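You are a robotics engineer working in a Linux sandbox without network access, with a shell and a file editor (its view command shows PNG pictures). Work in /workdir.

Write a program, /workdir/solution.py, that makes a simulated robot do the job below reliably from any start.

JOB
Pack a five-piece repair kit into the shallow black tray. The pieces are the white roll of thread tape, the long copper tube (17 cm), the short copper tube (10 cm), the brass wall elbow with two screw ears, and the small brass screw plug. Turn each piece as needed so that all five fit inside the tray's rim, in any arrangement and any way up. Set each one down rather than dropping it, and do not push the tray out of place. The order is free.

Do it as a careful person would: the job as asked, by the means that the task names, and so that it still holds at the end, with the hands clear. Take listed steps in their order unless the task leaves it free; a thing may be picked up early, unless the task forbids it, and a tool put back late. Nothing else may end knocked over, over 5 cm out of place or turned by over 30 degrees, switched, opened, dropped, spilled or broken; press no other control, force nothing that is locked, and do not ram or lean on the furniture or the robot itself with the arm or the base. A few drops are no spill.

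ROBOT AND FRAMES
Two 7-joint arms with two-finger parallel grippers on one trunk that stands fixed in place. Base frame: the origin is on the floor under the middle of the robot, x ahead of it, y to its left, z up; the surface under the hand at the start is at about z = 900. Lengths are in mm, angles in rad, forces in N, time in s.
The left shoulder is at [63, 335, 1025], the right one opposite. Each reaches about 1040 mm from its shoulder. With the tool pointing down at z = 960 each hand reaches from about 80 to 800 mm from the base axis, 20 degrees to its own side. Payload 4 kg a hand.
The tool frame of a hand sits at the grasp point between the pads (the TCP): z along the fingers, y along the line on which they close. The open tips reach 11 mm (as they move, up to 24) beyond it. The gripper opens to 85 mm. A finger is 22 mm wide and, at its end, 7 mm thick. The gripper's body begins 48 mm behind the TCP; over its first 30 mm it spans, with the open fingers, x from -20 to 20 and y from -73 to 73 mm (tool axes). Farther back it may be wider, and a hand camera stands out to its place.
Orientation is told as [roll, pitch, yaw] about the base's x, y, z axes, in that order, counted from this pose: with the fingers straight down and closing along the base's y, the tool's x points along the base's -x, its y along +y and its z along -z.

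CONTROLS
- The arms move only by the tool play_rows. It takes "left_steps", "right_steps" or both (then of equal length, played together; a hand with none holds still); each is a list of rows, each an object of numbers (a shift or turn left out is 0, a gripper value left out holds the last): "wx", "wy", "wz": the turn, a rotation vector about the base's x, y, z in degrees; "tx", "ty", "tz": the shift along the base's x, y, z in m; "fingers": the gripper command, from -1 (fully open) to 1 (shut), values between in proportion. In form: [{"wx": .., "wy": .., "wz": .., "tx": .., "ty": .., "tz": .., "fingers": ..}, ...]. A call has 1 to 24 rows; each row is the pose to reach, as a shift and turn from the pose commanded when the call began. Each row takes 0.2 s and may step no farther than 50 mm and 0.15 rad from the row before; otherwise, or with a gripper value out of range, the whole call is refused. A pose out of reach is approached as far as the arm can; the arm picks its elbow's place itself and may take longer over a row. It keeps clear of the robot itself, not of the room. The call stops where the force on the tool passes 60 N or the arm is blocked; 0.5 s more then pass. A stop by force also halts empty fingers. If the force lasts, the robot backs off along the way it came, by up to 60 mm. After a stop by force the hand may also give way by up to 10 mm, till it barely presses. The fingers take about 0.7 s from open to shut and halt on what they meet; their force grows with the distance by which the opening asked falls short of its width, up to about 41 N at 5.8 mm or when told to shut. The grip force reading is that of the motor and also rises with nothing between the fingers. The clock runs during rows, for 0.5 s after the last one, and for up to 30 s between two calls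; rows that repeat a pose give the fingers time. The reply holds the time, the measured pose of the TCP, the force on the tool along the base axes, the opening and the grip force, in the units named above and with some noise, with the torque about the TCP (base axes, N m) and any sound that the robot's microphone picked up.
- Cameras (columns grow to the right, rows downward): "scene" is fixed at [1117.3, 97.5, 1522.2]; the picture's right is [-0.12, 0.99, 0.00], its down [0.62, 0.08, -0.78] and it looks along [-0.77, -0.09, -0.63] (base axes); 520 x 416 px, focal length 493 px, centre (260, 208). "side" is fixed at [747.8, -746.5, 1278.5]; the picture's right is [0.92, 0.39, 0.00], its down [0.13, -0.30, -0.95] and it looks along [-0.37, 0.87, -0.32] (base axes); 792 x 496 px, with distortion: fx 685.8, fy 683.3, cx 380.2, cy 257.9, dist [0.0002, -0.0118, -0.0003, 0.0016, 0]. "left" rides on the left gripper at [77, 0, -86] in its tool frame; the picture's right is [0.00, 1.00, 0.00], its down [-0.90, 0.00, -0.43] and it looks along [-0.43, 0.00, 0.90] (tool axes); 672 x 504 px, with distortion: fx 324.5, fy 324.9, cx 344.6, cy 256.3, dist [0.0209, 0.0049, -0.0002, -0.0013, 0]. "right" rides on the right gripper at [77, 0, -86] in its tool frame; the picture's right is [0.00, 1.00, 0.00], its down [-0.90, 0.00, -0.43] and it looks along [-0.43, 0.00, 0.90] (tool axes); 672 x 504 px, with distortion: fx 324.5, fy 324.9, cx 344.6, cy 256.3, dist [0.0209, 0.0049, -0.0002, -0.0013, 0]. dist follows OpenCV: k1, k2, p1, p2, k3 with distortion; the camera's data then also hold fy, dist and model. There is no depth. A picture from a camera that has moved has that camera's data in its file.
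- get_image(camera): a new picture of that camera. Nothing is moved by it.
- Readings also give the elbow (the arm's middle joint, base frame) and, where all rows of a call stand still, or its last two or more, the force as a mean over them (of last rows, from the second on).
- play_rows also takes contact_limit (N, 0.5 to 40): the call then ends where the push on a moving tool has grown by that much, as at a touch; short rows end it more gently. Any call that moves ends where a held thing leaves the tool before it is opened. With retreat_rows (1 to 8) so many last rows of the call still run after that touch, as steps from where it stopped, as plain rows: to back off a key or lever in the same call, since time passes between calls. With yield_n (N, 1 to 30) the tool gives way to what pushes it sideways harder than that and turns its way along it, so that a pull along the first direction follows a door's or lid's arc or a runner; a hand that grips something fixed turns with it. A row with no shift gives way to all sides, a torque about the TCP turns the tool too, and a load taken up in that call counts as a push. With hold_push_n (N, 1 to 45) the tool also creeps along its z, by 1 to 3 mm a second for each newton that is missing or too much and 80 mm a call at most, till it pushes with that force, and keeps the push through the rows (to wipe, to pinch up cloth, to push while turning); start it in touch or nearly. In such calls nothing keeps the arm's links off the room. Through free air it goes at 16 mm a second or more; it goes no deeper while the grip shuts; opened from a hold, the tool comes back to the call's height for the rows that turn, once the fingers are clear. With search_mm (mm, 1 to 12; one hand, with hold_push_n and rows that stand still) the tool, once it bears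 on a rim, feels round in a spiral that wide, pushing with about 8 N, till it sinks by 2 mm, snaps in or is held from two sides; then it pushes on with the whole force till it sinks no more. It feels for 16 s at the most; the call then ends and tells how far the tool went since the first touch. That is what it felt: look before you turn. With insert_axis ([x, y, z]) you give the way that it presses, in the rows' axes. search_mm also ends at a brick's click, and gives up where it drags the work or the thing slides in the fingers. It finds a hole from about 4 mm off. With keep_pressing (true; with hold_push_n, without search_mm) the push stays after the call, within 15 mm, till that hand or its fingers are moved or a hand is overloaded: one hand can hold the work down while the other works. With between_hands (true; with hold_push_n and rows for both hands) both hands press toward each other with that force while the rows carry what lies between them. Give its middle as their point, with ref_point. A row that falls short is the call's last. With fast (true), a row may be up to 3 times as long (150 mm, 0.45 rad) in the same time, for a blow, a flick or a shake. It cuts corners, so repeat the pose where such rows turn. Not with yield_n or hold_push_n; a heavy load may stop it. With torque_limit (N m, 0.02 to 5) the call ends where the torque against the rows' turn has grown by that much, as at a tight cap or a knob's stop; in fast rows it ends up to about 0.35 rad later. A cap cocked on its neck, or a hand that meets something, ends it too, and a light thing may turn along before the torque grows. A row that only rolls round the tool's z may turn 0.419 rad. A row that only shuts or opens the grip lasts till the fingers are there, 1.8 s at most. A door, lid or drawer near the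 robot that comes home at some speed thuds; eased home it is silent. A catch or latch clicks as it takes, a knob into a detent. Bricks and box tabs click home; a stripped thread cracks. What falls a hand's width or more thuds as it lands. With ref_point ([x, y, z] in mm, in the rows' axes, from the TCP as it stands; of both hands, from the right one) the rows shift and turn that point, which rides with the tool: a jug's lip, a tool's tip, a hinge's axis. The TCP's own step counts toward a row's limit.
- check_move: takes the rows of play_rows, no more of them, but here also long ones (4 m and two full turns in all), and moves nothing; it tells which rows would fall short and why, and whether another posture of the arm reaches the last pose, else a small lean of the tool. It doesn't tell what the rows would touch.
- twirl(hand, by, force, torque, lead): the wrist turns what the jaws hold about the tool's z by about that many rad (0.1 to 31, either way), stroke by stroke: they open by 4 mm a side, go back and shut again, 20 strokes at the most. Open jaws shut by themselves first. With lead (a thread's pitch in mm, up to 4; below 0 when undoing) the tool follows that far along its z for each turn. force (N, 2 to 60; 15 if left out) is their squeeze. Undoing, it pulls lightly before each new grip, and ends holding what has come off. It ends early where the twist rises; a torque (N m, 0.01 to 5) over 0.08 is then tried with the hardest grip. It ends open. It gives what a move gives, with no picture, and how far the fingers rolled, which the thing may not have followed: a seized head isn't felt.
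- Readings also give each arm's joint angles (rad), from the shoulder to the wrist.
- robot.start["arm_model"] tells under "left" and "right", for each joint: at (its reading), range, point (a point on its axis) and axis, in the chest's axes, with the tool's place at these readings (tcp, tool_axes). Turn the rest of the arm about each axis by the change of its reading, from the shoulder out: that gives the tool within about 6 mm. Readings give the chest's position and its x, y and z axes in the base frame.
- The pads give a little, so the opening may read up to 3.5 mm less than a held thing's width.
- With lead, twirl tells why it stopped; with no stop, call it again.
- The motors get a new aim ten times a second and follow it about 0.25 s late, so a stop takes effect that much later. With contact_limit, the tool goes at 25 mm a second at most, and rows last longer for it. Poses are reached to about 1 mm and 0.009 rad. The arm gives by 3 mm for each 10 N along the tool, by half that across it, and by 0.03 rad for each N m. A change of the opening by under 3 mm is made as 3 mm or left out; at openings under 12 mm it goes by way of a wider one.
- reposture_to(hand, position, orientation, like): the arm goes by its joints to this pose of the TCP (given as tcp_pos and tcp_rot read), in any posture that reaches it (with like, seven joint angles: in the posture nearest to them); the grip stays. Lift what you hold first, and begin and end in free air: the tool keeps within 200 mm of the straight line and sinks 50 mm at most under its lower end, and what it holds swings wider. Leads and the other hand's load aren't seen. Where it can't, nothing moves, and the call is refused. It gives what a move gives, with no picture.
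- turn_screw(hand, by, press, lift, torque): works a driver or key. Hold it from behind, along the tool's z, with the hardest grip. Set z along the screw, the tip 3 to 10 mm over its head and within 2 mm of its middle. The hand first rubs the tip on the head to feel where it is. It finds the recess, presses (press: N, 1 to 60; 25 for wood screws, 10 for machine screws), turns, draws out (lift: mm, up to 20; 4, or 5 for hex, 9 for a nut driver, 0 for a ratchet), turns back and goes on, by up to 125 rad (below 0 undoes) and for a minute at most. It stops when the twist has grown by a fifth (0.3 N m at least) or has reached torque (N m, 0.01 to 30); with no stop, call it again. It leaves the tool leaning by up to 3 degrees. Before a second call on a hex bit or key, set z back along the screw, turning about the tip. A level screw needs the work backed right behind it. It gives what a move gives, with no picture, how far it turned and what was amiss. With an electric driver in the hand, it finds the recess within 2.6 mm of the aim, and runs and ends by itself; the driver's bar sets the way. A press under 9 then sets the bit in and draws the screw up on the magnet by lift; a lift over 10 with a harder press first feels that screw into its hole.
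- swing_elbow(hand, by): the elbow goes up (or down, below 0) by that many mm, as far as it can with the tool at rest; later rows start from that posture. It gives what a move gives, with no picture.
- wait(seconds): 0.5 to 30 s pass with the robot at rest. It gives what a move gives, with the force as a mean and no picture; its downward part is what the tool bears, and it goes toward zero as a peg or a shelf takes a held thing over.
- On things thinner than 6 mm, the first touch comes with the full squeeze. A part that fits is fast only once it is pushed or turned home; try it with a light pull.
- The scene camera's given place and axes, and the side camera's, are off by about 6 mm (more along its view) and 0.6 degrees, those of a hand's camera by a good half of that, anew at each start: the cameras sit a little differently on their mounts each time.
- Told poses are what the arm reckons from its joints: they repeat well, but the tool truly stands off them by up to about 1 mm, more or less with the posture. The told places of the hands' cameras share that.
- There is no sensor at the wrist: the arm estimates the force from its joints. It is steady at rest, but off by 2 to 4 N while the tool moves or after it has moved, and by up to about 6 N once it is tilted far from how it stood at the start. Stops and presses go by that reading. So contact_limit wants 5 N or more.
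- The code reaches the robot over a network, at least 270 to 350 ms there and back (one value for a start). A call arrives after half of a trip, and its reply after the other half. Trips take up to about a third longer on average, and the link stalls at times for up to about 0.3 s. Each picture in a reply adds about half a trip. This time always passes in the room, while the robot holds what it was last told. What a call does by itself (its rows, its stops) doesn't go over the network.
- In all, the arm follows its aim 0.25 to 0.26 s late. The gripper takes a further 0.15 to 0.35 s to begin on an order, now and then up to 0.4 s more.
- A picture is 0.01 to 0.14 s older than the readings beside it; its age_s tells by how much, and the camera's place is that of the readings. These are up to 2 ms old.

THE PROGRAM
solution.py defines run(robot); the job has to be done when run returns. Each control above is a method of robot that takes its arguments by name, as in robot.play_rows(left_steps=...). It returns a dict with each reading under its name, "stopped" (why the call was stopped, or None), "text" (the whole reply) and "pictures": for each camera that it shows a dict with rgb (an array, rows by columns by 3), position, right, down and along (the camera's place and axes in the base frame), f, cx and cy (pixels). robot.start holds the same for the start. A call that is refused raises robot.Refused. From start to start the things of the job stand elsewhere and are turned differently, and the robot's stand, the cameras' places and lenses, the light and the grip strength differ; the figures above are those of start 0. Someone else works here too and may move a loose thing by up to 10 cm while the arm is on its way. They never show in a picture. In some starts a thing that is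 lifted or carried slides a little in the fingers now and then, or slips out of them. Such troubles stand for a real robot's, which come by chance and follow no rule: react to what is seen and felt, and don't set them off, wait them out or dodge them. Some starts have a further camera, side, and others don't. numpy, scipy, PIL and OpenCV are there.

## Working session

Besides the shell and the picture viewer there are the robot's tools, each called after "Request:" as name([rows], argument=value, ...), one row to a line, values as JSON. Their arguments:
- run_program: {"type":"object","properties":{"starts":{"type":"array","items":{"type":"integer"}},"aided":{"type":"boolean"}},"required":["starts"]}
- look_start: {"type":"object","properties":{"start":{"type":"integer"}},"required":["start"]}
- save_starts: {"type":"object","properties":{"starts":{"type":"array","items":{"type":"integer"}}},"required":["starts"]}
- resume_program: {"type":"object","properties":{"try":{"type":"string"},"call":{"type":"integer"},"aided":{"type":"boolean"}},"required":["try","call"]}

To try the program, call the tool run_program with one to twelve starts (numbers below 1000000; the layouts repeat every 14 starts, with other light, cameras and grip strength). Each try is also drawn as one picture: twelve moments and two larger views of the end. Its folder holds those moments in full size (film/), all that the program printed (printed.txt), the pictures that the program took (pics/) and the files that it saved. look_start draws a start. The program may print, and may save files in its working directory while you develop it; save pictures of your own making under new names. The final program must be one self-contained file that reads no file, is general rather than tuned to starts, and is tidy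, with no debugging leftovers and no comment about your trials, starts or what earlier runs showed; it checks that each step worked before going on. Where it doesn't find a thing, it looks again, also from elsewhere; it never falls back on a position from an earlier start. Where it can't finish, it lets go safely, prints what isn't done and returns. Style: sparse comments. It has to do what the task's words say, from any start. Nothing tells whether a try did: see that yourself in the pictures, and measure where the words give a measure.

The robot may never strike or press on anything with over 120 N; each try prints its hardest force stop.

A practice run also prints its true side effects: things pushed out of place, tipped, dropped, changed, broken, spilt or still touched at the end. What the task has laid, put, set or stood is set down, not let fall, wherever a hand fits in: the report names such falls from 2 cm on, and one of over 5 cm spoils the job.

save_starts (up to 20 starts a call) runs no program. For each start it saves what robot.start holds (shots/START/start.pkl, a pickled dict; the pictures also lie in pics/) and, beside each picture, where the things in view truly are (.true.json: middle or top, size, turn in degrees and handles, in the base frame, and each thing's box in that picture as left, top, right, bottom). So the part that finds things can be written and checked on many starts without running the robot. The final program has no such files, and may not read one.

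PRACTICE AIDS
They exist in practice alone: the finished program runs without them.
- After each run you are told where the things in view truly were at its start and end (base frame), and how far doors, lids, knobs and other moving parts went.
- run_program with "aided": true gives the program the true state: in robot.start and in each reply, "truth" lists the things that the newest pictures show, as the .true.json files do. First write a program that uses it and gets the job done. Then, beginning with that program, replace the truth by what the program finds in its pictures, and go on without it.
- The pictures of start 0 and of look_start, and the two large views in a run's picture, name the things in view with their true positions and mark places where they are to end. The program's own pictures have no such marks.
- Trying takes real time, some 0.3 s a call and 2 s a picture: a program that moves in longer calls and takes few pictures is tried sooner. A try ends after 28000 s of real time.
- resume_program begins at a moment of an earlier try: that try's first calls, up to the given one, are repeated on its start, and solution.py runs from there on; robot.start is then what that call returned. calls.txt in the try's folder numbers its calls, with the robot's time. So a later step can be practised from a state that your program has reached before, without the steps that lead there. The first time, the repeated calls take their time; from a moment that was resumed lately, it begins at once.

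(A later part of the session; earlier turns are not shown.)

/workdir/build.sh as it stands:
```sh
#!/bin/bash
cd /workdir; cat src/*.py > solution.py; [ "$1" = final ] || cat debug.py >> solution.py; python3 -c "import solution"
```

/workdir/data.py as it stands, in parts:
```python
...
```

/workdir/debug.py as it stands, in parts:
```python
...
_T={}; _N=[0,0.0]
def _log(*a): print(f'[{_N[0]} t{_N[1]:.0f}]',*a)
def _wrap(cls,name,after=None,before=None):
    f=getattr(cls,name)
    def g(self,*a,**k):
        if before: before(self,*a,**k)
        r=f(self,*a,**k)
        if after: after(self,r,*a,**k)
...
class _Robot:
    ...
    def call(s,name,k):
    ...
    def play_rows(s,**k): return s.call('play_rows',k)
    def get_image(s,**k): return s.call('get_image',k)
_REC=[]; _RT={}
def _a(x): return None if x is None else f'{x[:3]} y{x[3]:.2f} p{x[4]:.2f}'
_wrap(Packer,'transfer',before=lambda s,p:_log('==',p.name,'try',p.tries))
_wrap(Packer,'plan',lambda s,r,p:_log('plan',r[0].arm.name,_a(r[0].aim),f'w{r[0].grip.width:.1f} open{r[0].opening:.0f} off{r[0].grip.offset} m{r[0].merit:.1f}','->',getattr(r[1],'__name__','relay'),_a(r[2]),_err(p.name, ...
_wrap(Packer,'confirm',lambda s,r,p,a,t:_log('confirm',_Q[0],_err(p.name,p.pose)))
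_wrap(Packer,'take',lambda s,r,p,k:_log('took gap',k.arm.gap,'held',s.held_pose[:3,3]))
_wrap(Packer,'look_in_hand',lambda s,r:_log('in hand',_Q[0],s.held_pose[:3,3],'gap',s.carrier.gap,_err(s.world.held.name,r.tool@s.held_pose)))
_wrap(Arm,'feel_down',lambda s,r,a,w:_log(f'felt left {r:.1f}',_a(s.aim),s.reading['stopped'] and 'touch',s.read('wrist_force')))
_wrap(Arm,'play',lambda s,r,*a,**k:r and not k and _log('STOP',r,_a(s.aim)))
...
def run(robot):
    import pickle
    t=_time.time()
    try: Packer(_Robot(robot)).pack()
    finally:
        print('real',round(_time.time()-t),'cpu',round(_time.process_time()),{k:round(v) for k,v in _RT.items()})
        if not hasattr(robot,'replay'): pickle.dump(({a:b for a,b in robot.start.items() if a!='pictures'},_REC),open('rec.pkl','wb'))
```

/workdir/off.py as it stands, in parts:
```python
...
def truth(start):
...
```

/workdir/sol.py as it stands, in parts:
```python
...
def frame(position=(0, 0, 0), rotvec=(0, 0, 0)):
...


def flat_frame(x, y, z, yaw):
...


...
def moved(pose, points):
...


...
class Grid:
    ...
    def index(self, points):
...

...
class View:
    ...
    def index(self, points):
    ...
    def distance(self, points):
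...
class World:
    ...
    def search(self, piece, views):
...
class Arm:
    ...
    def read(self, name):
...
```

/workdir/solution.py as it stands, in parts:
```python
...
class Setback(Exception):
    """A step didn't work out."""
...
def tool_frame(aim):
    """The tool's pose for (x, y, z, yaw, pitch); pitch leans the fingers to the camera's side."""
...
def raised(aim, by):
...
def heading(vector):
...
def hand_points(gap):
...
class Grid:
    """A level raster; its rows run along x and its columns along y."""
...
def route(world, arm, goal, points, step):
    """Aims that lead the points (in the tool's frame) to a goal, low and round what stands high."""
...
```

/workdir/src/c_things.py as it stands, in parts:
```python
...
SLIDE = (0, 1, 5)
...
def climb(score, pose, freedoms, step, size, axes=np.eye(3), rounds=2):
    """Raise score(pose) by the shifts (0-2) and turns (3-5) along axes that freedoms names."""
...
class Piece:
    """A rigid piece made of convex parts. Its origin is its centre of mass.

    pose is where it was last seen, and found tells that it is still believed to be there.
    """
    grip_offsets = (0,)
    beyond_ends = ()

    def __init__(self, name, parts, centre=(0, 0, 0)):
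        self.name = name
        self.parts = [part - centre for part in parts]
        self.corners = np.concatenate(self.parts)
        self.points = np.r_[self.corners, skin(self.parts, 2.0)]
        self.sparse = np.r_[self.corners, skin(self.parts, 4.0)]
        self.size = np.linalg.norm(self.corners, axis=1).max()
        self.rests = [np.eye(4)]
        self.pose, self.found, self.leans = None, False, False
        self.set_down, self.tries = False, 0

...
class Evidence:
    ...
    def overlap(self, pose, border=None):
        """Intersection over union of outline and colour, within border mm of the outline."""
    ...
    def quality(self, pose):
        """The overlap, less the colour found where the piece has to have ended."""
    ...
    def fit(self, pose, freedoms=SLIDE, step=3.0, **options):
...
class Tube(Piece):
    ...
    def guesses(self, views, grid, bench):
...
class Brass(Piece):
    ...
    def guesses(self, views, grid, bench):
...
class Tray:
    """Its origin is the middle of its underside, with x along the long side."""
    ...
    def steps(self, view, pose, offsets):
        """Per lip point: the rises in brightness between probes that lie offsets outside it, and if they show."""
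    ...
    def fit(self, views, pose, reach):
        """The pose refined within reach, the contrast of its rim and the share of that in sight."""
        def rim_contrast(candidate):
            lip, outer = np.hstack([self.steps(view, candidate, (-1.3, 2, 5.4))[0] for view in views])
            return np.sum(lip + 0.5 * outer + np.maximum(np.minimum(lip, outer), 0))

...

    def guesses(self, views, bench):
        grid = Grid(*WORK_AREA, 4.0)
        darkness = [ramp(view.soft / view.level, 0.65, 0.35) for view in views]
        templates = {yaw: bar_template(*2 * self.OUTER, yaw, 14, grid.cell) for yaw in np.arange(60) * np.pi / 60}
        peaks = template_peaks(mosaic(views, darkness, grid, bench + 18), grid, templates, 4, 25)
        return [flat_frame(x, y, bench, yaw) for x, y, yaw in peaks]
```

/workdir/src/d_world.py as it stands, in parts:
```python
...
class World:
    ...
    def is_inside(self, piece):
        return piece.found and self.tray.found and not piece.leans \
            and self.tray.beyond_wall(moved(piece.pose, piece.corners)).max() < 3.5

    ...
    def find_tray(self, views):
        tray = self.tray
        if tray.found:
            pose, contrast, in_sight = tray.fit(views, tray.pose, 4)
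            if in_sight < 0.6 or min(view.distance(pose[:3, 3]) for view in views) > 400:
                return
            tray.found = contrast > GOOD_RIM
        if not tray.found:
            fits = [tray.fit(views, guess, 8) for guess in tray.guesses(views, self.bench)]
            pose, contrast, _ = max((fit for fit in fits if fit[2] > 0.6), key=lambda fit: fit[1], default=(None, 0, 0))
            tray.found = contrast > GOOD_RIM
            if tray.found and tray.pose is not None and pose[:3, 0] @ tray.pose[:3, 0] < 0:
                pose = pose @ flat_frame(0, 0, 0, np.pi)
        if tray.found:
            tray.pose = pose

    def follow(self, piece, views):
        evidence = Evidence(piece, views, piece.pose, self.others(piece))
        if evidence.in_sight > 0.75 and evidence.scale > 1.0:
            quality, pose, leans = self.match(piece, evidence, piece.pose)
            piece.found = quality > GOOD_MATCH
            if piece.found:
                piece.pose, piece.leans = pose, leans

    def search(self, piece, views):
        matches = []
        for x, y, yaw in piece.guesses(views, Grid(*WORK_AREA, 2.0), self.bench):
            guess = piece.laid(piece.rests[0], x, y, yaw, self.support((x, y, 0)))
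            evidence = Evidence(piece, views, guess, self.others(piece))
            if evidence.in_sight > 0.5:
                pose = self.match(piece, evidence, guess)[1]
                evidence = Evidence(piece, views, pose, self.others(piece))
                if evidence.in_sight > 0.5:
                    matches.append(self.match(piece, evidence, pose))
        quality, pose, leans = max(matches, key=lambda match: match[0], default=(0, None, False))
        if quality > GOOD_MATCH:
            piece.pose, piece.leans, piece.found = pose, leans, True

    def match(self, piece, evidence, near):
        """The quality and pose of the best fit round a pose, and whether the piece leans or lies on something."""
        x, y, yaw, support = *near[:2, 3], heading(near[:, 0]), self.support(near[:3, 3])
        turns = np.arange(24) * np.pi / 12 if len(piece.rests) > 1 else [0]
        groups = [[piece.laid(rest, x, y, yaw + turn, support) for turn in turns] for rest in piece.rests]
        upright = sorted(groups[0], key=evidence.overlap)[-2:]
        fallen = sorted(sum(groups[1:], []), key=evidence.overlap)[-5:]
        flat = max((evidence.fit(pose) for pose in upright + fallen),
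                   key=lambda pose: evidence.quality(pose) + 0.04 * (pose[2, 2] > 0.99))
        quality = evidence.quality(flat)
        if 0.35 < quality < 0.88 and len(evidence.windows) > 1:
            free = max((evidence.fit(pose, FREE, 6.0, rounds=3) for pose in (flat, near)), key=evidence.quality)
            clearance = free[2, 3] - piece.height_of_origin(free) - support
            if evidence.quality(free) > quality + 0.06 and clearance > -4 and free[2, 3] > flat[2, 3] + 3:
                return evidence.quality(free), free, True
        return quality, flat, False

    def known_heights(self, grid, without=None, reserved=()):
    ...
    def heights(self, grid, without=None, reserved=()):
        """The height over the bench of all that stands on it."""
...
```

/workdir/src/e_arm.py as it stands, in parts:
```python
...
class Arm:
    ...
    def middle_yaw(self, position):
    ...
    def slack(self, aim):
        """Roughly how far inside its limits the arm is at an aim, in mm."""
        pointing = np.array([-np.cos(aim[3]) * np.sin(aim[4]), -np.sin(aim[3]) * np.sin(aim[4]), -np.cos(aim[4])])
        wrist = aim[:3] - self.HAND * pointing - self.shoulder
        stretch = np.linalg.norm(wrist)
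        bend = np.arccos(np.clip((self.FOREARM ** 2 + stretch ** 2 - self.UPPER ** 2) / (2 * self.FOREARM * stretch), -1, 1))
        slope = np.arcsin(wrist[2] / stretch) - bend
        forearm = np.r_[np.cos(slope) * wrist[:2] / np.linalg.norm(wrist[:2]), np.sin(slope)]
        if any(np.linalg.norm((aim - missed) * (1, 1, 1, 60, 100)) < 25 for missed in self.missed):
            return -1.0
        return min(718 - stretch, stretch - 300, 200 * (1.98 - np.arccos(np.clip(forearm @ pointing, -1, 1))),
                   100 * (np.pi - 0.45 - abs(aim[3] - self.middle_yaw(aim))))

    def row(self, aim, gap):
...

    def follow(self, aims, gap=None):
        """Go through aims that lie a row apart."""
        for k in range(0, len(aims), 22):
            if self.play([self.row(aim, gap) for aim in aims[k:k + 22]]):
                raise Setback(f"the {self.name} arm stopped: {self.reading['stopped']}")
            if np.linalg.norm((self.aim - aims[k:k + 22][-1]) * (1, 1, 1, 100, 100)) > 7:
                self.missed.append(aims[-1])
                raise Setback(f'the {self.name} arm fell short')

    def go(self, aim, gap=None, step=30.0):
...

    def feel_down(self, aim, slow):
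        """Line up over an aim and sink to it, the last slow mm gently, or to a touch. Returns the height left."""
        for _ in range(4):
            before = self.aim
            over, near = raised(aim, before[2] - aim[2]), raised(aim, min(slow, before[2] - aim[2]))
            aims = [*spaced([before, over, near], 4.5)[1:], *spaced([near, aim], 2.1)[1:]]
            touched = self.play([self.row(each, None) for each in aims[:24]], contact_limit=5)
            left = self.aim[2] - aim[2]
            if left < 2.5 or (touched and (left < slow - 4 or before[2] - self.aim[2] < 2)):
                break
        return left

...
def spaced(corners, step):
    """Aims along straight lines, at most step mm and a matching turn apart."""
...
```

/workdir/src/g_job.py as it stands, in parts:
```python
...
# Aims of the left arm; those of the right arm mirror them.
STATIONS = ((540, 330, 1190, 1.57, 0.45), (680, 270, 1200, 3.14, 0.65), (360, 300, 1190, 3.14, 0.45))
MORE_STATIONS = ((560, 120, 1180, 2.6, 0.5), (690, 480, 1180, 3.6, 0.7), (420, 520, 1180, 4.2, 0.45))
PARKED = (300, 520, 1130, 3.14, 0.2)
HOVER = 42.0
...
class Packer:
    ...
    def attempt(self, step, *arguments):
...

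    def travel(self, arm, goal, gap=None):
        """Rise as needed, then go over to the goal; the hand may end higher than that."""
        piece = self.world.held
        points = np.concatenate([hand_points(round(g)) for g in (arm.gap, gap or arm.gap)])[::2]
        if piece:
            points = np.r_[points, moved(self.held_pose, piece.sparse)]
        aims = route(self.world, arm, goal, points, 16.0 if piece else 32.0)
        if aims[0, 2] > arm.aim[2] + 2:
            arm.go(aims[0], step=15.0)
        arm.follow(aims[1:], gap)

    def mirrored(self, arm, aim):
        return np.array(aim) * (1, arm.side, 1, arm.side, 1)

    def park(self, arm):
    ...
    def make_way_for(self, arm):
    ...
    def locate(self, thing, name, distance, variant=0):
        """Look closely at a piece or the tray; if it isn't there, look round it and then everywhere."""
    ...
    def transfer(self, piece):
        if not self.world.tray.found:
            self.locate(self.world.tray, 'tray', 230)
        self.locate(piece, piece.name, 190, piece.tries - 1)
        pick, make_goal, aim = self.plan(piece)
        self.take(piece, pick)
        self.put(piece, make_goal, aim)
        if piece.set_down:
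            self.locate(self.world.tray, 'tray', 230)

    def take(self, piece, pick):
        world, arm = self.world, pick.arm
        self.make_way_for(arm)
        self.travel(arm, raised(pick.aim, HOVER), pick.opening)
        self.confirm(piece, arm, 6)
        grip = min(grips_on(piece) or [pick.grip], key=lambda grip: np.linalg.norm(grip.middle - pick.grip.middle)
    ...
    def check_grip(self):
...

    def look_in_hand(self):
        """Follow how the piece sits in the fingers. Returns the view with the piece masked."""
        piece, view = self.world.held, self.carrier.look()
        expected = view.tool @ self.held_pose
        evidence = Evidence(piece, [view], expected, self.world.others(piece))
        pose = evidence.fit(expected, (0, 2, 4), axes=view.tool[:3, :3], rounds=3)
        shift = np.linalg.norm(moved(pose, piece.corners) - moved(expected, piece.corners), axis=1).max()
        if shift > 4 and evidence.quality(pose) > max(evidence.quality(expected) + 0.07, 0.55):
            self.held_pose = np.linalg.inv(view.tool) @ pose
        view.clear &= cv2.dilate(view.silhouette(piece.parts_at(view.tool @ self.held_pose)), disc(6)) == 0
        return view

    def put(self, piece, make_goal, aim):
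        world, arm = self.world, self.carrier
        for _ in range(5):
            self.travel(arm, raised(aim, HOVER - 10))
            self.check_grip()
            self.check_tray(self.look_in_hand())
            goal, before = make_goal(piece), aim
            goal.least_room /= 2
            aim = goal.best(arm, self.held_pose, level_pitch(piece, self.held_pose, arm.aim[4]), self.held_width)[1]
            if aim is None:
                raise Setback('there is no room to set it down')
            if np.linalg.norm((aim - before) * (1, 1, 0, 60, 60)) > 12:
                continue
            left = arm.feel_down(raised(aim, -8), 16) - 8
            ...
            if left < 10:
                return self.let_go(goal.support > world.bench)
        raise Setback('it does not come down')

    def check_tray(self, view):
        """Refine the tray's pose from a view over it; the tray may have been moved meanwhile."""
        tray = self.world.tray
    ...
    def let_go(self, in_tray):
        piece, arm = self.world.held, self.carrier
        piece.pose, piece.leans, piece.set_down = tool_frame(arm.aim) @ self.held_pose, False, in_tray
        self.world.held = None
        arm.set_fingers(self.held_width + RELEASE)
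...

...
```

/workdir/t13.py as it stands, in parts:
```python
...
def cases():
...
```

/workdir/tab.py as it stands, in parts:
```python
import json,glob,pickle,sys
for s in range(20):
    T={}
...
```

View /workdir/pics/m1.png

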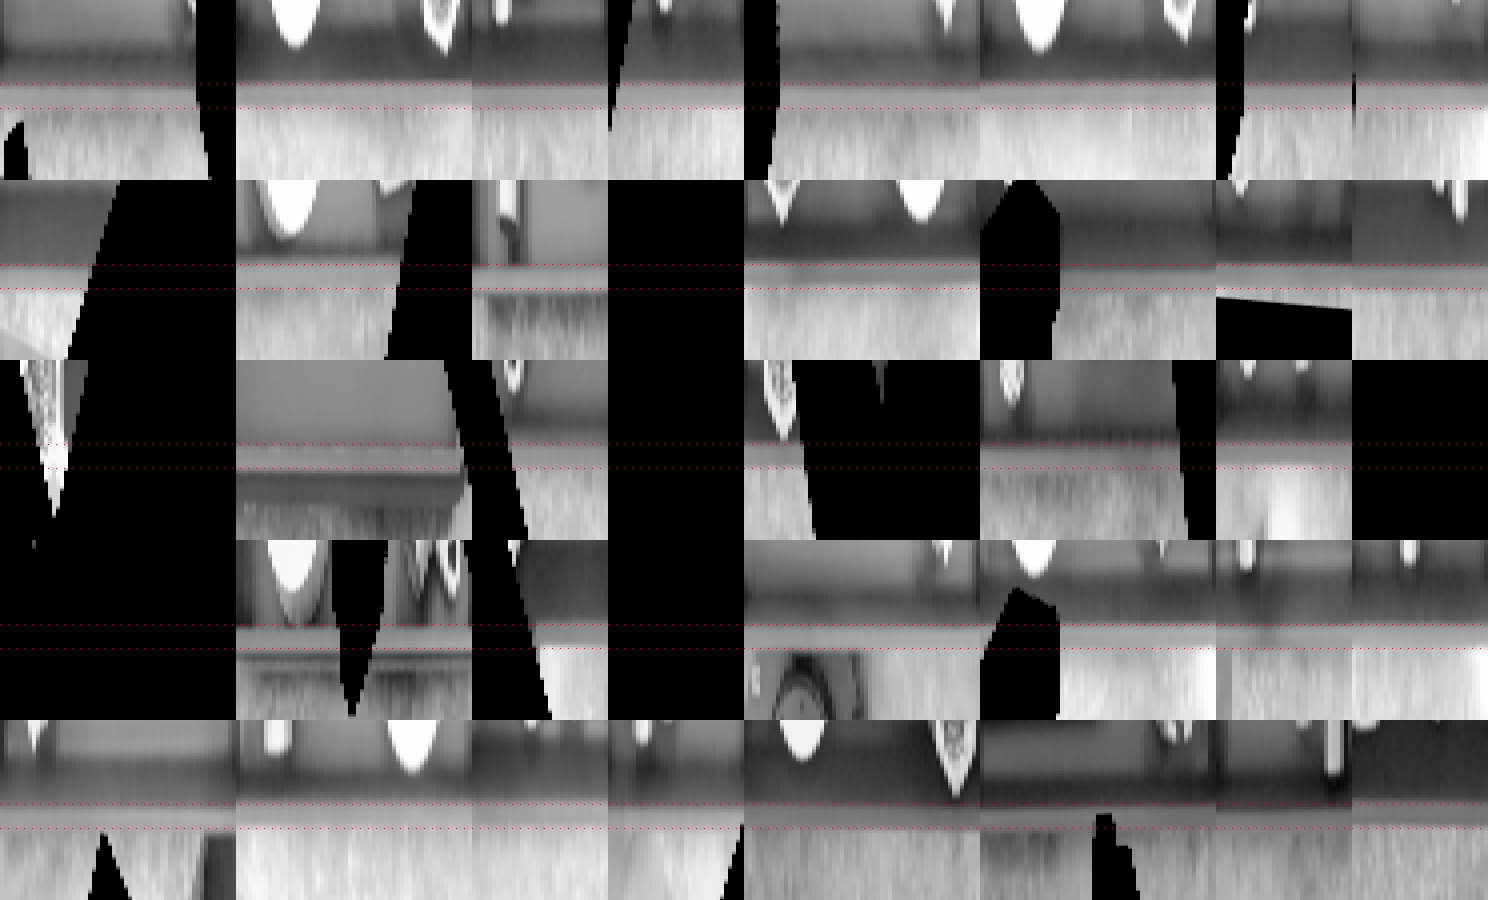

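```bash
cd /workdir && python3 - <<'E'
s=open('src/c_things.py').read()
a=s.index("        def rim_contrast(candidate):"); b=s.index("    def guesses(self, views, bench):")
s=s[:a]+'''        def rim_contrast(candidate, probes=(-0.9, 0.9, 3.2, 5.0)):
            lip, top, outer = np.hstack([self.steps(view, candidate, probes)[0] for view in views])
            return np.sum(lip - np.abs(top) + 0.5 * outer + np.maximum(np.minimum(lip, outer), 0))

        def lip_contrast(candidate):
            return sum(self.steps(view, candidate, (-0.7, 0.7))[0].sum() for view in views)

        def sharpened(start):
            for axis in np.eye(3)[:2]:
                start = max((start @ frame(axis * shift) for shift in np.arange(-4, 4.1, 0.8)), key=rim_contrast)
            return climb(rim_contrast, start, SLIDE, 0.6, 100.0, rounds=1)

        shares = np.array([self.steps(view, pose, (0,))[1].mean() for view in views])
        offsets = np.array([np.linalg.norm(view.pose[:2, 3] - pose[:2, 3]) for view in views])
        best = np.argsort(offsets / 500 - shares)[:4]
        views = [views[k] for k in best]
        if reach:
            rough = functools.partial(rim_contrast, probes=(-1.3, 2, 2, 5.4))
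            shifts = np.arange(-reach, reach + 1, 2.0)
            starts = sorted((pose @ flat_frame(u, v, 0, turn * reach / 300)
                             for u in shifts for v in shifts for turn in (-1, 0, 1)), key=rough)[-3:]
            starts = [pose] + [climb(rough, start, SLIDE, 1.0, 100.0) for start in starts]
            pose = max(map(sharpened, starts), key=rim_contrast)
        near = moved(pose, self.lip)
        pose = climb(lambda p: lip_contrast(p) - 2 * np.mean((moved(p, self.lip) - near) ** 2), pose, SLIDE, 0.6, 100.0)
        return pose, rim_contrast(pose) / max(shares[best].sum() * len(self.lip), 30), shares.max()

'''+s[b:]
open('src/c_things.py','w').write(s)
E
cat > t14.py <<'E'
from t13 import *
t=S.Tray(); rng=np.random.default_rng(0); C=[]
for run,n,V,P in cases():
    p0,c0,vis=t.fit(V,P,0)
    if vis<0.5: continue
    t0=time.time(); p1,c1,_=t.fit(V,P@S.flat_frame(*rng.uniform(-4,4,2),0,rng.uniform(-.015,.015)),4); dt=time.time()-t0
    side=max(t.fit(V,P@S.flat_frame(u,v,0,0),0)[1] for u,v in ((0,4),(0,-4),(0,8),(0,-8)))
    sideu=max(t.fit(V,P@S.flat_frame(u,v,0,0),0)[1] for u,v in ((4,0),(-4,0),(8,0),(-8,0)))
    far=max(t.fit(V,P@S.flat_frame(*rng.uniform(15,50,2)*rng.choice([-1,1],2),0,rng.uniform(-.3,.3)),4)[1] for _ in range(2))
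    e0,e1=[(np.linalg.inv(P)@p)[:2,3] for p in (p0,p1)]
    C.append((c0,side,sideu,far,dt))
    if np.abs(e0-e1).max()>0.7 or c0<1.0 or np.abs(e0).max()>1.5 or side>.9*c0: print(run,n,f'vis{vis:.2f} d{V[0].distance(P[:3,3]):.0f} local c{c0:.2f}',e0,f'grid c{c1:.2f}',e1,f'{side:.2f} {sideu:.2f} {far:.2f}')
print(np.percentile(C,[0,10,50,90,100],axis=0))
E
python3 t14.py; cat t4.py
```

```text
007_start0 50 vis0.91 d246 local c1.21 [-0.23 -0.2 ] grid c1.21 [-0.24 -0.21] 1.20 0.93 -0.07
007_start0 89 vis0.92 d254 local c1.16 [-0.4 -0.3] grid c1.15 [-0.24 -0.31] 1.17 0.91 -0.09
007_start0 113 vis0.92 d245 local c1.21 [ 0.18 -0.24] grid c1.22 [ 0.18 -0.25] 1.21 0.95 -0.04
007_start0 141 vis0.92 d253 local c1.18 [-0.16 -0.15] grid c1.19 [-0.17 -0.12] 1.18 0.94 0.05
007_start0 169 vis0.51 d230 local c0.70 [0.26 0.47] grid c1.00 [0.26 6.23] 0.73 0.69 0.22
007_start0 189 vis0.91 d246 local c1.11 [-0.24 -0.05] grid c1.11 [-0.21 -0.03] 1.08 0.82 -0.10
008_start1 30 vis0.65 d288 local c0.75 [0.56 0.57] grid c0.76 [0.66 0.58] 0.75 0.97 0.10
008_start1 46 vis0.92 d241 local c1.33 [0.16 0.52] grid c1.37 [0.19 0.51] 1.31 1.05 -0.03
008_start1 66 vis0.92 d241 local c1.30 [0.13 0.52] grid c1.31 [0.17 0.53] 1.28 1.01 0.60
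008_start1 70 vis0.70 d249 local c0.58 [0.03 0.46] grid c0.58 [0.01 0.47] 0.72 0.35 0.01
008_start1 86 vis0.92 d242 local c1.35 [0.29 0.33] grid c1.35 [0.29 0.33] 1.35 1.03 0.00
008_start1 134 vis0.90 d241 local c1.27 [0.56 0.57] grid c1.27 [0.57 0.57] 1.25 0.95 -0.08
008_start1 160 vis0.90 d241 local c1.10 [0.74 0.51] grid c1.11 [0.76 0.5 ] 1.09 0.85 -0.07
008_start1 164 vis0.85 d210 local c1.26 [0.23 0.76] grid c1.24 [0.25 0.71] 1.24 1.29 0.10
008_start1 185 vis0.94 d255 local c1.40 [0.29 0.58] grid c1.41 [0.33 0.59] 1.39 1.08 0.09
008_start1 189 vis1.00 d245 local c0.86 [0.11 0.65] grid c0.86 [0.12 0.62] 0.86 0.67 -0.04
008_start1 193 vis0.53 d223 local c1.16 [0.73 0.42] grid c1.18 [0.76 0.42] 1.17 0.85 0.26
008_start1 209 vis0.92 d242 local c1.40 [0.15 0.77] grid c1.43 [0.16 0.78] 1.37 1.12 0.05
008_start1 213 vis0.95 d217 local c1.44 [0.35 0.93] grid c1.42 [0.36 0.95] 1.45 1.10 0.09
008_start1 229 vis0.90 d241 local c1.40 [0.52 0.67] grid c1.39 [0.55 0.7 ] 1.39 1.02 0.06
008_start1 233 vis0.93 d207 local c1.55 [0.33 0.89] grid c1.52 [0.32 0.9 ] 1.54 1.18 0.02
008_start1 249 vis0.90 d242 local c1.40 [0.49 0.69] grid c1.41 [0.51 0.7 ] 1.39 1.03 -0.06
008_start1 265 vis0.89 d223 local c1.54 [0.29 0.73] grid c1.55 [0.29 0.73] 1.53 1.22 0.73
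008_start1 281 vis0.89 d242 local c1.39 [0.77 0.69] grid c1.38 [0.77 0.71] 1.37 1.00 -0.08
008_start4 59 vis0.92 d246 local c1.25 [-0.07 -0.44] grid c1.24 [-0.09 -0.47] 1.27 0.94 0.15
008_start4 84 vis0.92 d246 local c1.26 [ 0.15 -0.43] grid c1.25 [ 0.17 -0.45] 1.28 0.94 -0.06
008_start4 105 vis0.92 d238 local c1.28 [ 0.11 -0.57] grid c1.26 [ 0.07 -0.56] 1.30 0.95 -0.05
008_start4 130 vis0.92 d245 local c1.26 [-0.14 -0.35] grid c1.26 [-0.15 -0.37] 1.28 0.94 -0.07
008_start4 134 vis0.91 d215 local c1.20 [ 0.19 -0.33] grid c1.22 [ 0.2  -0.36] 1.20 0.93 0.02
008_start4 151 vis0.93 d238 local c1.27 [-0.23 -0.28] grid c1.24 [-0.22 -0.29] 1.23 0.96 0.47
008_start4 155 vis0.53 d291 local c0.47 [-0.65 -0.32] grid c0.50 [-0.69 -0.31] 0.14 0.57 -0.08
008_start4 171 vis0.94 d238 local c1.25 [ 0.14 -0.19] grid c1.24 [ 0.15 -0.18] 1.26 0.93 0.11
008_start4 175 vis0.93 d212 local c1.28 [-0.13 -0.35] grid c1.29 [-0.12 -0.34] 1.28 0.91 0.02
008_start4 187 vis0.85 d231 local c1.11 [-0.11 -0.11] grid c1.12 [-0.1  -0.12] 1.09 1.11 -0.06
008_start4 191 vis0.63 d201 local c1.24 [0.41 0.02] grid c1.26 [0.43 0.01] 1.25 0.93 0.14
008_start4 195 vis0.85 d210 local c1.05 [-0.28  0.04] grid c1.04 [-0.31  0.03] 1.10 1.06 0.18
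008_start6 53 vis1.00 d245 local c1.15 [ 0.39 -0.5 ] grid c1.15 [ 0.42 -0.53] 1.16 0.88 -0.03
008_start6 77 vis1.00 d244 local c1.15 [ 0.49 -0.42] grid c1.15 [ 0.5 -0.4] 1.17 0.89 1.11
008_start6 123 vis1.00 d244 local c1.15 [ 0.53 -0.67] grid c1.15 [ 0.54 -0.67] 1.16 0.91 -0.03
008_start6 147 vis1.00 d245 local c1.15 [ 0.5  -0.52] grid c1.15 [ 0.49 -0.54] 1.15 1.13 0.06
008_start11 59 vis0.92 d242 local c1.43 [-0.45 -0.18] grid c1.44 [-0.46 -0.16] 1.42 1.19 -0.07
008_start11 85 vis0.92 d241 local c1.32 [-0.6  -0.28] grid c1.34 [-0.59 -0.28] 1.32 1.07 -0.05
008_start11 105 vis0.92 d241 local c1.36 [-0.48 -0.28] grid c1.37 [-0.5  -0.26] 1.35 1.07 -0.08
008_start11 130 vis0.90 d249 local c1.36 [-0.63 -0.2 ] grid c1.35 [-0.67 -0.19] 1.38 1.04 -0.07
008_start11 154 vis0.89 d241 local c1.44 [-0.56 -0.14] grid c1.44 [-0.58 -0.12] 1.44 1.41 -0.01
008_start11 158 vis0.93 d219 local c1.44 [-0.59 -0.28] grid c1.43 [-0.59 -0.3 ] 1.40 1.06 -0.11
008_start11 162 vis0.94 d213 local c1.26 [-0.27 -0.12] grid c1.22 [-0.4  -0.24] 1.22 0.85 -0.05
008_start11 166 vis0.89 d204 local c1.50 [-0.72 -0.25] grid c1.49 [-0.75 -0.27] 1.48 1.15 -0.08
008_start11 194 vis0.90 d241 local c1.40 [-0.6  -0.07] grid c1.38 [-0.66 -0.08] 1.40 1.04 1.31
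008_start11 198 vis0.73 d215 local c1.26 [-0.17  0.07] grid c1.26 [-0.16  0.09] 1.20 0.98 0.60
008_start11 202 vis0.92 d215 local c1.14 [-0.43 -0.26] grid c1.13 [-0.43 -0.25] 1.11 0.76 -0.07
008_start11 206 vis1.00 d205 local c1.18 [-0.91  0.09] grid c1.19 [-0.92  0.1 ] 1.23 1.15 -0.09
[[ 0.47  0.14  0.35 -0.18  0.08]
 [ 1.08  0.84  0.84 -0.09  0.08]
 [ 1.26  1.23  1.   -0.03  0.08]
 [ 1.44  1.41  1.17  0.41  0.09]
 [ 1.55  1.54  1.41  1.31  0.09]]
from off import *
ims=[]
for run in sorted(glob.glob('runs/006*')):
    V,m,b=pickle.load(open(run+'/V.pkl','rb')); T=truth(int(run.split('start')[1])); print(run); t=time.time()
    w=S.World(); w.bench=b; pairs=[]
    for h in m:
        W=[v for v in V if h in v.name]; pairs+=[W[1:3],W[3:5],W[5:7]]
    w.take_in(pairs,V[:2]); print(time.time()-t,len(w.cloud),w.tray.pose[:2,3]-T['tray'][:2])
    for p in w.pieces: print(' ',p.name,p.found,p.leans,p.pose[:2,3]-T[p.name][:2],p.pose[2,2].round(2),end=';')
    print()
    g=S.Grid(*S.WORK_AREA,2.4); H=w.heights(g)
    im=cv2.applyColorMap((np.sqrt(np.clip(H,0,240)/240)*255).astype(np.uint8),cv2.COLORMAP_TURBO); gr=cv2.resize(w.ground().view(np.uint8),H.shape[::-1]); im[H==0]=0; im[(H==0)&(gr>0)]=200; ims.append(im)
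cv2.imwrite('pics/m1.png',mont(ims,2))
```

```bash
cd /workdir && cat > t15.py <<'E'
from data import *
import re
t=S.Tray(); R=[]
for run in ['007_start0','008_start1','008_start4','008_start6','008_start11']:
    T=truth(int(run.split('start')[1])); gap=85
    for l in open(f'runs/{run}/printed.txt'):
        m=re.search(r'in hand.*gap ([\d.]+)',l)
        if not m: continue
        n=int(l[1:].split()[0]); V,b=views('runs/'+run,[n],{n:float(m[1])})
        P=S.flat_frame(*T['tray'][:2],b,T['tray'][3])
        p0,c0,vis=t.fit(V,P,0); p1,c1,_=t.fit(V,P,4)
        st,seen=t.steps(V[0],p0,(-1.3,2,5.4)); sc=st[0]+.5*st[1]+np.maximum(st.min(0),0)
        out=[]
        for o in ((0,-1),(0,1),(-1,0),(1,0)):
            k=(t.outward[:,:2]==o).all(1)&seen; out.append(f'{k.sum():2d}:{sc[k].mean():5.2f}' if k.any() else '        ')
        e0,e1=[(np.linalg.inv(P)@p)[:2,3] for p in (p0,p1)]
        print(run,n,f'{vis:.2f} c{c0:.2f}',*out,e0,e1 if np.abs(e1-e0).max()>.6 else '')
E
python3 t15.py
```

```text
007_start0 40 0.67 c0.47 29: 0.53 59: 0.59  9: 2.29 20: 1.74 [0.25 0.46] [0.23 5.19]
007_start0 77 0.63 c1.26 18: 2.09 54: 1.81          34: 2.29 [-0.09  0.51] 
007_start0 103 0.85 c1.26 30: 1.70 59: 1.98  9: 1.33 34: 2.02 [ 0.44 -0.2 ] 
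007_start0 130 0.54 c1.26 40: 1.46 51: 2.15  7: 0.29          [-0.74 -0.16] [-4.04 -0.19]
007_start0 158 0.63 c1.45 53: 2.06 53: 2.05          10: 1.01 [ 0.4  -0.08] 
007_start0 160 0.46 c-0.06  9: 0.27 52: 0.04          20: 1.68 [0.75 0.03] 
007_start0 179 0.51 c1.22 30: 0.89 30: 1.93          34: 1.97 [-0.4  -0.38] 
008_start1 38 0.63 c0.79 57: 0.74 29: 2.00 16: 1.87 10: 2.20 [0.19 0.06] 
008_start1 58 0.62 c0.76 59: 0.25 16: 2.17  9: 2.23 26: 2.15 [0.07 0.25] 
008_start1 78 0.67 c0.99          44: 2.14 34: 2.22          [-0.25  0.17] 
008_start1 126 0.53 c1.42 49: 2.11 42: 1.96           7: 0.04 [0.93 0.93] [3.24 1.01]
008_start1 152 0.56 c1.63 35: 2.23 35: 2.28 34: 2.03          [0.44 1.1 ] 
008_start1 173 0.75 c0.85          46: 2.05 34: 2.28  4: 1.65 [-0.33  0.35] 
008_start1 175 0.58 c1.29 20: 2.11 46: 1.87 31: 2.28          [-0.07  0.35] 
008_start1 177 0.75 c1.47 49: 1.69 46: 2.06 34: 2.29  5: 1.66 [-0.06  0.49] 
008_start1 201 0.67 c1.62 28: 1.87 43: 2.18 34: 2.35          [0.08 0.5 ] 
008_start1 221 0.56 c1.39 50: 2.16 50: 2.17  8: 0.60          [0.72 0.25] 
008_start1 241 0.58 c1.50 50: 2.17 50: 2.19  8: 0.45          [-0.17  0.2 ] 
008_start1 273 0.58 c1.45 50: 2.16 50: 2.18  8: 0.46          [0.1  0.43] 
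008_start4 49 0.70 c1.07 49: 1.08 39: 1.24 30: 2.32  5: 1.92 [-1.01 -0.54] 
008_start4 74 0.47 c1.32          59: 1.61 13: 1.86 16: 2.26 [0.54 0.67] 
008_start4 97 0.65 c0.92 44: 1.83                   34: 2.30 [ 0.11 -0.11] 
008_start4 120 0.52 c1.27 38: 1.28 46: 2.04  9: 0.66          [0.28 0.02] 
008_start4 143 0.53 c1.42 41: 1.63 50: 2.13  6: 0.03          [-0.06 -0.82] 
008_start4 163 0.58 c1.50 50: 2.08 50: 2.09           7: 0.35 [-0.39  0.07] 
008_start6 39 0.67 c0.74          59: 0.98 23: 2.21  9: 2.09 [-0.07  0.77] 
008_start6 43 0.75 c1.25 37: 1.88 34: 1.12 29: 2.30 31: 2.05 [ 0.03 -0.44] 
008_start6 67 0.54 c0.67 16: 2.22 57: 0.80  9: 2.15 12: 0.51 [-0.57  0.77] 
008_start6 91 0.36 c1.02 59: 1.58           7: 2.34          [-0.2  -0.48] 
008_start6 114 0.53 c1.24 39: 1.25 49: 2.12           7: 0.18 [-0.16  0.54] [2.95 0.57]
008_start6 138 0.60 c1.50 51: 1.60 52: 2.23  7:-0.02          [-0.11 -0.13] [-0.96 -0.15]
008_start11 51 0.70 c1.39 36: 1.46 49: 1.83 29: 2.43  5: 2.25 [-0.28  0.1 ] 
008_start11 77 0.76 c1.24 27: 1.27 59: 1.62 13: 1.49 26: 2.35 [-0.34 -0.33] 
008_start11 97 0.53 c0.98          59: 1.16 23: 1.78  7: 2.45 [-0.26  0.18] 
008_start11 120 0.47 c1.06 29: 1.87 23: 2.34 34: 1.34          [-0.56  0.27] 
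008_start11 146 0.56 c1.68 35: 2.40 35: 2.17          34: 1.84 [-0.12 -0.31] 
008_start11 186 0.62 c1.35 36: 2.42 35: 2.06          34: 1.67 [-0.48 -0.34] 
008_start11 218 0.62 c1.40 37: 2.43 36: 1.77  9: 0.69 34: 1.59 [-0.27 -0.23] 
```

```bash
cd /workdir && python3 - <<'E'
def sub(f,a,b,n=1):
    s=open(f).read(); assert s.count(a)>=1,(f,a); open(f,'w').write(s.replace(a,b) if n==0 else s.replace(a,b,n))
c='src/c_things.py'
sub(c,"""        def lip_contrast(candidate):""","""        def rough_contrast(candidate):
            return rim_contrast(candidate, (-1.3, 2, 2, 5.4))

        def lip_contrast(candidate):""")
sub(c,"""            rough = functools.partial(rim_contrast, probes=(-1.3, 2, 2, 5.4))
""","")
sub(c,"key=rough)[-3:]","key=rough_contrast)[-3:]")
sub(c,"climb(rough, start","climb(rough_contrast, start")
sub(c,"return pose, rim_contrast(pose) / max","return pose, rough_contrast(pose) / max")
sub(c,"""    pose is where it was last seen, and found tells that it is still believed to be there.
""","""    pose is where it was last known to be; found tells that it is still believed to be there,
    and seen that it has been looked at since it was last let go.
""")
sub(c,"self.pose, self.found, self.leans = None, False, False","self.pose, self.found, self.seen, self.leans = None, False, False, False")
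d='src/d_world.py'
sub(d,"if in_sight < 0.6 or min(view","if in_sight < 0.8 or min(view")
sub(d,"""                piece.pose, piece.leans = pose, leans
""","""                piece.pose, piece.leans, piece.seen = pose, leans, True
""")
sub(d,"piece.pose, piece.leans, piece.found = pose, leans, True","piece.pose, piece.leans, piece.found, piece.seen = pose, leans, True, True")
sub(d,"""            if evidence.quality(free) > quality + 0.06 and clearance > -4 and free[2, 3] > flat[2, 3] + 3:
                return evidence.quality(free), free, True
        return quality, flat, False
""","""            if evidence.quality(free) > quality + 0.06 and clearance > -4 and free[2, 3] > flat[2, 3] + 3 \\
                    and self.has_prop(piece, free, support):
                return evidence.quality(free), free, True
        return quality, flat, False

    def has_prop(self, piece, pose, support):
        \"\"\"Whether anything stands under the piece that it could lean on.\"\"\"
        grid = Grid(pose[:2, 3] - 110, pose[:2, 3] + 110, 1.0)
        return self.bench + self.heights(grid, piece)[grid.index(moved(pose, piece.sparse))].max() > support + 5
""")
sub(d,"""        return piece.found and self.tray.found and not piece.leans""","""        return piece.found and piece.seen and self.tray.found and not piece.leans""")
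e='src/e_arm.py'
sub(e,"(aim - missed) * (1, 1, 1, 60, 100)","(aim - missed) * (1, 1, 0.2, 60, 100)")
sub(e,"""    def follow(self, aims, gap=None):""","""    def reaches(self, aims):
        \"\"\"Whether the arm, from its present posture, gets through these aims.\"\"\"
        chosen = np.unique(np.linspace(0, len(aims) - 1, 24).round().astype(int))
        rows = [self.row(aims[k], None) for k in chosen]
        return 'fall short' not in self.robot.check_move(**{f'{self.name}_steps': rows})['text']

    def fresh_posture(self):
        \"\"\"Keep the tool's pose, but bring the joints near the middles of their ranges.\"\"\"
        aim = self.aim
        like = [-self.side * heading(aim[:3] - self.shoulder), 0.3, 0, 1.4, 0, 1.6, self.side * (self.middle_yaw(aim) - aim[3])]
        self.reading = self.robot.reposture_to(hand=self.name, position=self.read('tcp_pos').tolist(),
                                               orientation=self.read('tcp_rot').tolist(), like=list(map(float, like)))

    def follow(self, aims, gap=None):""")
sub(e,"""    def feel_down(self""","""    def rise_and_follow(self, aims, gap=None):
        \"\"\"The fingers move only once the hand is up at the first aim.\"\"\"
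        if aims[0, 2] > self.aim[2] + 2:
            self.go(aims[0], step=15.0)
        self.follow(aims[1:], gap)

    def feel_down(self""")
g='src/g_job.py'
sub(g,"STATIONS = ((540, 330, 1190, 1.57, 0.45), (680, 270, 1200, 3.14, 0.65), (360, 300, 1190, 3.14, 0.45))","STATIONS = ((540, 330, 1190, 1.57, 0.45), (360, 300, 1190, 3.14, 0.45), (680, 270, 1200, 3.14, 0.65))")
sub(g,"PARKED = (300, 520, 1130, 3.14, 0.2)","PARKED = (340, 560, 1160, 3.14, 0.0)")
s=open(g).read(); a=s.index("    def travel(self"); b=s.index("    def mirrored(self")
s=s[:a]+'''    def way(self, arm, goal, gap=None):
        piece = self.world.held
        points = np.concatenate([hand_points(round(g)) for g in (arm.gap, gap or arm.gap)])[::2]
        if piece:
            points = np.r_[points, moved(self.held_pose, piece.sparse)]
        return route(self.world, arm, goal, points, 16.0 if piece else 32.0)

    def travel(self, arm, goal, gap=None, onward=()):
        """Go over to the goal, or above it, if the arm will also get through the onward aims from there."""
        for may_unwind in (not self.world.held, False):
            aims = self.way(arm, goal, gap)
            if arm.reaches([*aims, *(spaced([aims[-1], *onward], 32.0) if onward else ())]):
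                return arm.rise_and_follow(aims, gap)
            if not may_unwind:
                break
            self.unwind(arm)
        arm.missed.append(onward[-1] if onward and arm.reaches(aims) else goal)
        raise Setback(f'the {arm.name} arm does not reach there')

    def unwind(self, arm):
        """Give an arm whose joints have come near their ends a fresh posture, where it has room to swing."""
        goal = self.mirrored(arm, PARKED)
        for _ in range(4):
            self.attempt(arm.rise_and_follow, self.way(arm, goal))
            if np.linalg.norm(arm.aim[:2] - goal[:2]) < 30:
                return arm.fresh_posture()

'''+s[b:]
open(g,'w').write(s)
sub(g,"""        self.take(piece, pick)
        self.put(piece, make_goal, aim)
        if piece.set_down:
            self.locate(self.world.tray, 'tray', 230)

    def take(self, piece, pick):
        world, arm = self.world, pick.arm
        self.make_way_for(arm)
        self.travel(arm, raised(pick.aim, HOVER), pick.opening)
""","""        self.make_way_for(pick.arm)
        self.travel(pick.arm, raised(pick.aim, HOVER), pick.opening, [pick.aim, raised(pick.aim, 50), raised(aim, 50), aim])
        self.take(piece, pick)
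        self.put(piece, make_goal, aim)
        if piece.set_down:
            self.locate(self.world.tray, 'tray', 230)
            if not piece.seen:
                self.locate(piece, piece.name, 210)

    def take(self, piece, pick):
        world, arm = self.world, pick.arm
""")
sub(g,"def look_in_hand(self):","def look_in_hand(self, least_gain):")
sub(g,"""        shift = np.linalg.norm(moved(pose, piece.corners) - moved(expected, piece.corners), axis=1).max()
        if shift > 4 and evidence.quality(pose) > max(evidence.quality(expected) + 0.07, 0.55):
""","""        if evidence.overlap(pose, 8) > max(evidence.overlap(expected, 8) + least_gain, 0.55):
""")
sub(g,"""        for _ in range(5):
            self.travel(arm, raised(aim, HOVER - 10))
            self.check_grip()
            self.check_tray(self.look_in_hand())
""","""        misses = 0
        for _ in range(6):
            self.travel(arm, raised(aim, HOVER - 10))
            self.check_grip()
            self.check_tray(self.look_in_hand(0.02 if misses else 0.08))
""")
sub(g,"""                return self.let_go(goal.support > world.bench)
""","""                return self.let_go(goal.support > world.bench)
            misses += 1
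            if misses == 3:
                break
""")
sub(g,"""        piece.pose, piece.leans, piece.set_down = tool_frame(arm.aim) @ self.held_pose, False, in_tray
""","""        piece.pose = tool_frame(arm.aim) @ self.held_pose
        piece.leans, piece.seen, piece.set_down = False, False, in_tray
""")
E
python3 - <<'E'
s=open('/workdir/debug.py').read()
s=s.replace("def _log(*a): print(f'[{_N[0]} t{_N[1]:.0f}]',*a)","""_F=[]
def _log(*a):
    if not _F: _F.append(open('log.txt','w'))
    _print(f'[{_N[0]} t{_N[1]:.0f}]',*a,file=_F[0],flush=True)
_print=print
def print(*a): _print(*a); _log('PRINT',*a)""")
s=s.replace("""    def get_image(s,**k): return s.call('get_image',k)""","""    def get_image(s,**k): return s.call('get_image',k)
    def check_move(s,**k):
        r=s.call('check_move',k)
        if 'every row' not in r['text']: _log('CHECK',r['text'][:300])
        return r
    def reposture_to(s,**k):
        r=s.call('reposture_to',k); _log('REPOSTURE',k['like'],r[k['hand']+'_joint angles']); return r""")
s=s.replace("lambda s,r:_log('in hand'","lambda s,r,g:_log('in hand'")
s=s.replace("s.read('wrist_force')))","s.read('wrist_force'),'j',s.read('joint angles')))")
s=s.replace("        if not hasattr(robot,'replay'): pickle.dump(({a:b for a,b in robot.start.items() if a!='pictures'},_REC),open('rec.pkl','wb'))","        import json\n        if not hasattr(robot,'replay'): json.dump(({a:b for a,b in robot.start.items() if a!='pictures'},_REC),open('rec.json','w'),default=lambda o:o.tolist())")
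s=s.replace("    import pickle\n","")
open('/workdir/debug.py','w').write(s)
E
cat replay.py; python3 t4.py; cat src/*.py > solution.py; cat >> solution.py <<'E'

def run(robot):
    np.set_printoptions(suppress=True, precision=2, linewidth=170)
    robot.start['arm_model']={'left':{'point':[0,[62.7,334.7,0]]},'right':{'point':[0,[62.7,-334.7,0]]}}
    P=Packer(robot)
    arm=P.arms[0]
    def show(n): print(n,arm.name,round(arm.reading['time']),arm.aim.round(1),arm.read('joint angles'),arm.read('elbow').round())
    show('start'); t=np.array([497,-157,960,4.7,0])
    P.travel(arm,t); show('there')
    print(robot.check_move(left_steps=[dict(tz=0.01)]))
    P.park(arm); show('park')
E
```

```text
import sys,glob,pickle,os,importlib
from cam import load
class End(BaseException): pass
class Replay:
    replay=True
    class Refused(Exception): pass
    def __init__(s,run,upto=9999):
        s.start,s.rec=pickle.load(open(glob.glob(run+'/**/rec.pkl',recursive=True)[0],'rb')); s.k=0; s.upto=upto
        s.start['pictures']={h:load(f'{run}/pics/000_{h}.png') for h in ('left','right')}
        s.pics=[f for f in sorted(glob.glob(run+'/pics/*.png'),key=lambda f:int(os.path.basename(f).split('_')[0])) if not os.path.basename(f).startswith('000')]; s.n=0
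    def nxt(s,name):
        if s.k>=min(len(s.rec),s.upto): raise End
        if name=='get_image':
            while s.k<len(s.rec) and s.rec[s.k][0]!=name: print('  (skipped a move)'); s.k+=1
        elif s.rec[s.k][0]!=name: print('  (extra move)'); return s.last
        r=dict(s.rec[s.k][2]); s.k+=1
        if name=='play_rows': s.last=r
        return r
    def play_rows(s,**k): return s.nxt('play_rows')
    def get_image(s,camera):
        r=s.nxt('get_image'); s.file=s.pics[s.n]; s.n+=1; r['pictures']={camera:load(s.file)}; return r
def replay(run,upto=9999):
    import solution as S
    r=Replay(run,upto); P=S.Packer(S._Robot(r))
    try: P.pack()
    except End: pass
    return S,P,r
if __name__=='__main__': replay(sys.argv[1],*map(int,sys.argv[2:]))
runs/006_start0
8.359842777252197 82323 [-0.1  -0.18]
  long tube True False [-0.09  0.29] 1.0;  short tube True False [-0.53  0.09] 1.0;  tape True False [-0.12  0.07] 1.0;  elbow True False [ 0.39 -2.47] 1.0;  plug True False [-0.42 -0.41] 1.0;
runs/006_start13
8.746707201004028 86121 [ 0.13 -0.13]
  long tube True False [-0.72 -0.54] 1.0;  short tube True False [-0.83  0.53] 1.0;  tape True False [0.06 0.12] 1.0;  elbow True False [-1.46  2.01] 1.0;  plug True False [-0.35  0.54] 1.0;
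runs/006_start6
9.197733402252197 69610 [-0.57 -0.02]
  long tube True False [-0.01  1.06] 1.0;  short tube True False [ 0.34 -0.24] 1.0;  tape True False [-0.02 -0.35] 1.0;  elbow True False [-2.53 -0.08] 1.0;  plug True False [-1.14 -0.09] 1.0;
runs/006_start7
7.77362322807312 78063 [-0.14 -0.17]
  long tube True False [-0.07  0.08] 1.0;  short tube True False [-0.44  0.  ] 1.0;  tape True False [0.08 0.24] 1.0;  elbow True False [-2.67 -0.02] 1.0;  plug True False [-0.68  0.8 ] 1.0;
```

Request:
resume_program(try="008_start1", call=99)

```text
start 1: the program ran to its end; ended at 209 s after 12 calls; force stops 0; side effects: none; picture: runs/012_start1/film.png
truly, at the start (base frame, mm): roll of thread tape middle [499.0, -33.0, 907.0], turned 22.0 degrees; tube tray top [525.0, -199.0, 904.0], turned 89.0 degrees; long copper tube middle [438.0, 202.0, 908.0], turned 123.0 degrees; short copper tube middle [491.0, 403.0, 908.0], turned -36.0 degrees; hex brass wall elbow middle [391.0, -12.0, 916.0], turned -92.0 degrees; brass test plug middle [375.0, -264.0, 913.0], turned 53.0 degrees; sanding block middle [430.0, -380.0, 915.0], turned -85.0 degrees; tube tray middle [525.0, -199.0, 911.0], turned 89.0 degrees; hand cup brush middle [545.0, -393.0, 912.0], turned 82.0 degrees; new copper end cap middle [650.0, -131.0, 911.0], turned 110.0 degrees; new copper end cap middle [670.0, -146.0, 911.0], turned -90.0 degrees; scale power key middle [685.0, 120.0, 947.0], slid to -0.0 (shut 0.0, open 2.0); tin of end caps middle [670.0, -125.0, 925.0], turned -90.0 degrees; new copper end cap middle [658.0, -109.0, 911.0], turned 60.0 degrees; tare key middle [685.0, 75.0, 947.0], slid to -0.0 (shut 0.0, open 2.0); new copper end cap middle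 [670.0, -125.0, 911.0], turned 160.0 degrees
truly, at the end (base frame, mm): roll of thread tape middle [554.0, -155.0, 911.0], turned 86.0 degrees; tube tray top [525.0, -199.0, 904.0], turned 89.0 degrees; long copper tube middle [438.0, 202.0, 908.0], turned 123.0 degrees; short copper tube middle [487.0, -112.0, 927.0], turned 82.0 degrees; hex brass wall elbow middle [554.0, -260.0, 920.0], turned -91.0 degrees; brass test plug middle [484.0, -263.0, 917.0], turned 127.0 degrees; vice jaw middle [354.0, -720.0, 970.0], slid to 0.0 (shut 0.0, open 80.0); vice screw bar middle [280.0, -720.0, 946.0], turned to 0.0 degrees (shut 0.0, open 200.0); sanding block middle [430.0, -380.0, 915.0], turned -85.0 degrees; hand cup brush middle [545.0, -393.0, 912.0], turned 82.0 degrees; batch card middle [560.0, -520.0, 900.0], turned 0.0 degrees; copper coupling middle [639.0, 497.0, 909.0], turned -113.0 degrees; copper coupling middle [660.0, 520.0, 909.0], turned -109.0 degrees; copper coupling middle [657.0, 491.0, 909.0], turned -111.0 degrees; copper coupling middle [651.0, 462.0, 909.0], turned -67.0 degrees; copper slip coupling middle [668.0, 547.0, 909.0], turned -110.0 degrees
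truly, parts that move: scale power key slides from 0 (shut) to 2 (open) mm: -0 at the start, -0 to -0 on the way, -0 at the end; tare key slides from 0 (shut) to 2 (open) mm: -0 at the start, -0 to -0 on the way, -0 at the end; sample key slides from 0 (shut) to 2 (open) mm: -0 at the start, -0 to -0 on the way, -0 at the end; vice jaw slides from 0 (shut) to 80 (open) mm: 0 at the start, 0 to 0 on the way, 0 at the end; vice screw bar turns from 0 (shut) to 200 (open) degrees: 0 at the start, 0 to 0 on the way, 0 at the end
start left 181 [494.6  60.9 959.2   3.9   0. ] [ 3.06 -0.8   1.98  1.43  0.73  1.39 -1.81] [ 358.  340. 1322.]
there left 201 [ 495.8 -156.7  969.8    4.7   -0. ] [ 0.76  0.95 -0.29  0.61  0.23  1.59 -2.48] [ 312.   99. 1270.]
{'stopped': None, 'text': 'every row is in reach', 'every row is in reach': '', 'pictures': {}}
park left 209 [ 339.7  559.6 1160.1    3.1    0. ] [-0.74  0.12 -0.06  1.37  0.01  1.65  0.68] [  92.  366. 1443.]
```

```bash
cd /workdir && ./build.sh
```

```text
(no output)
```

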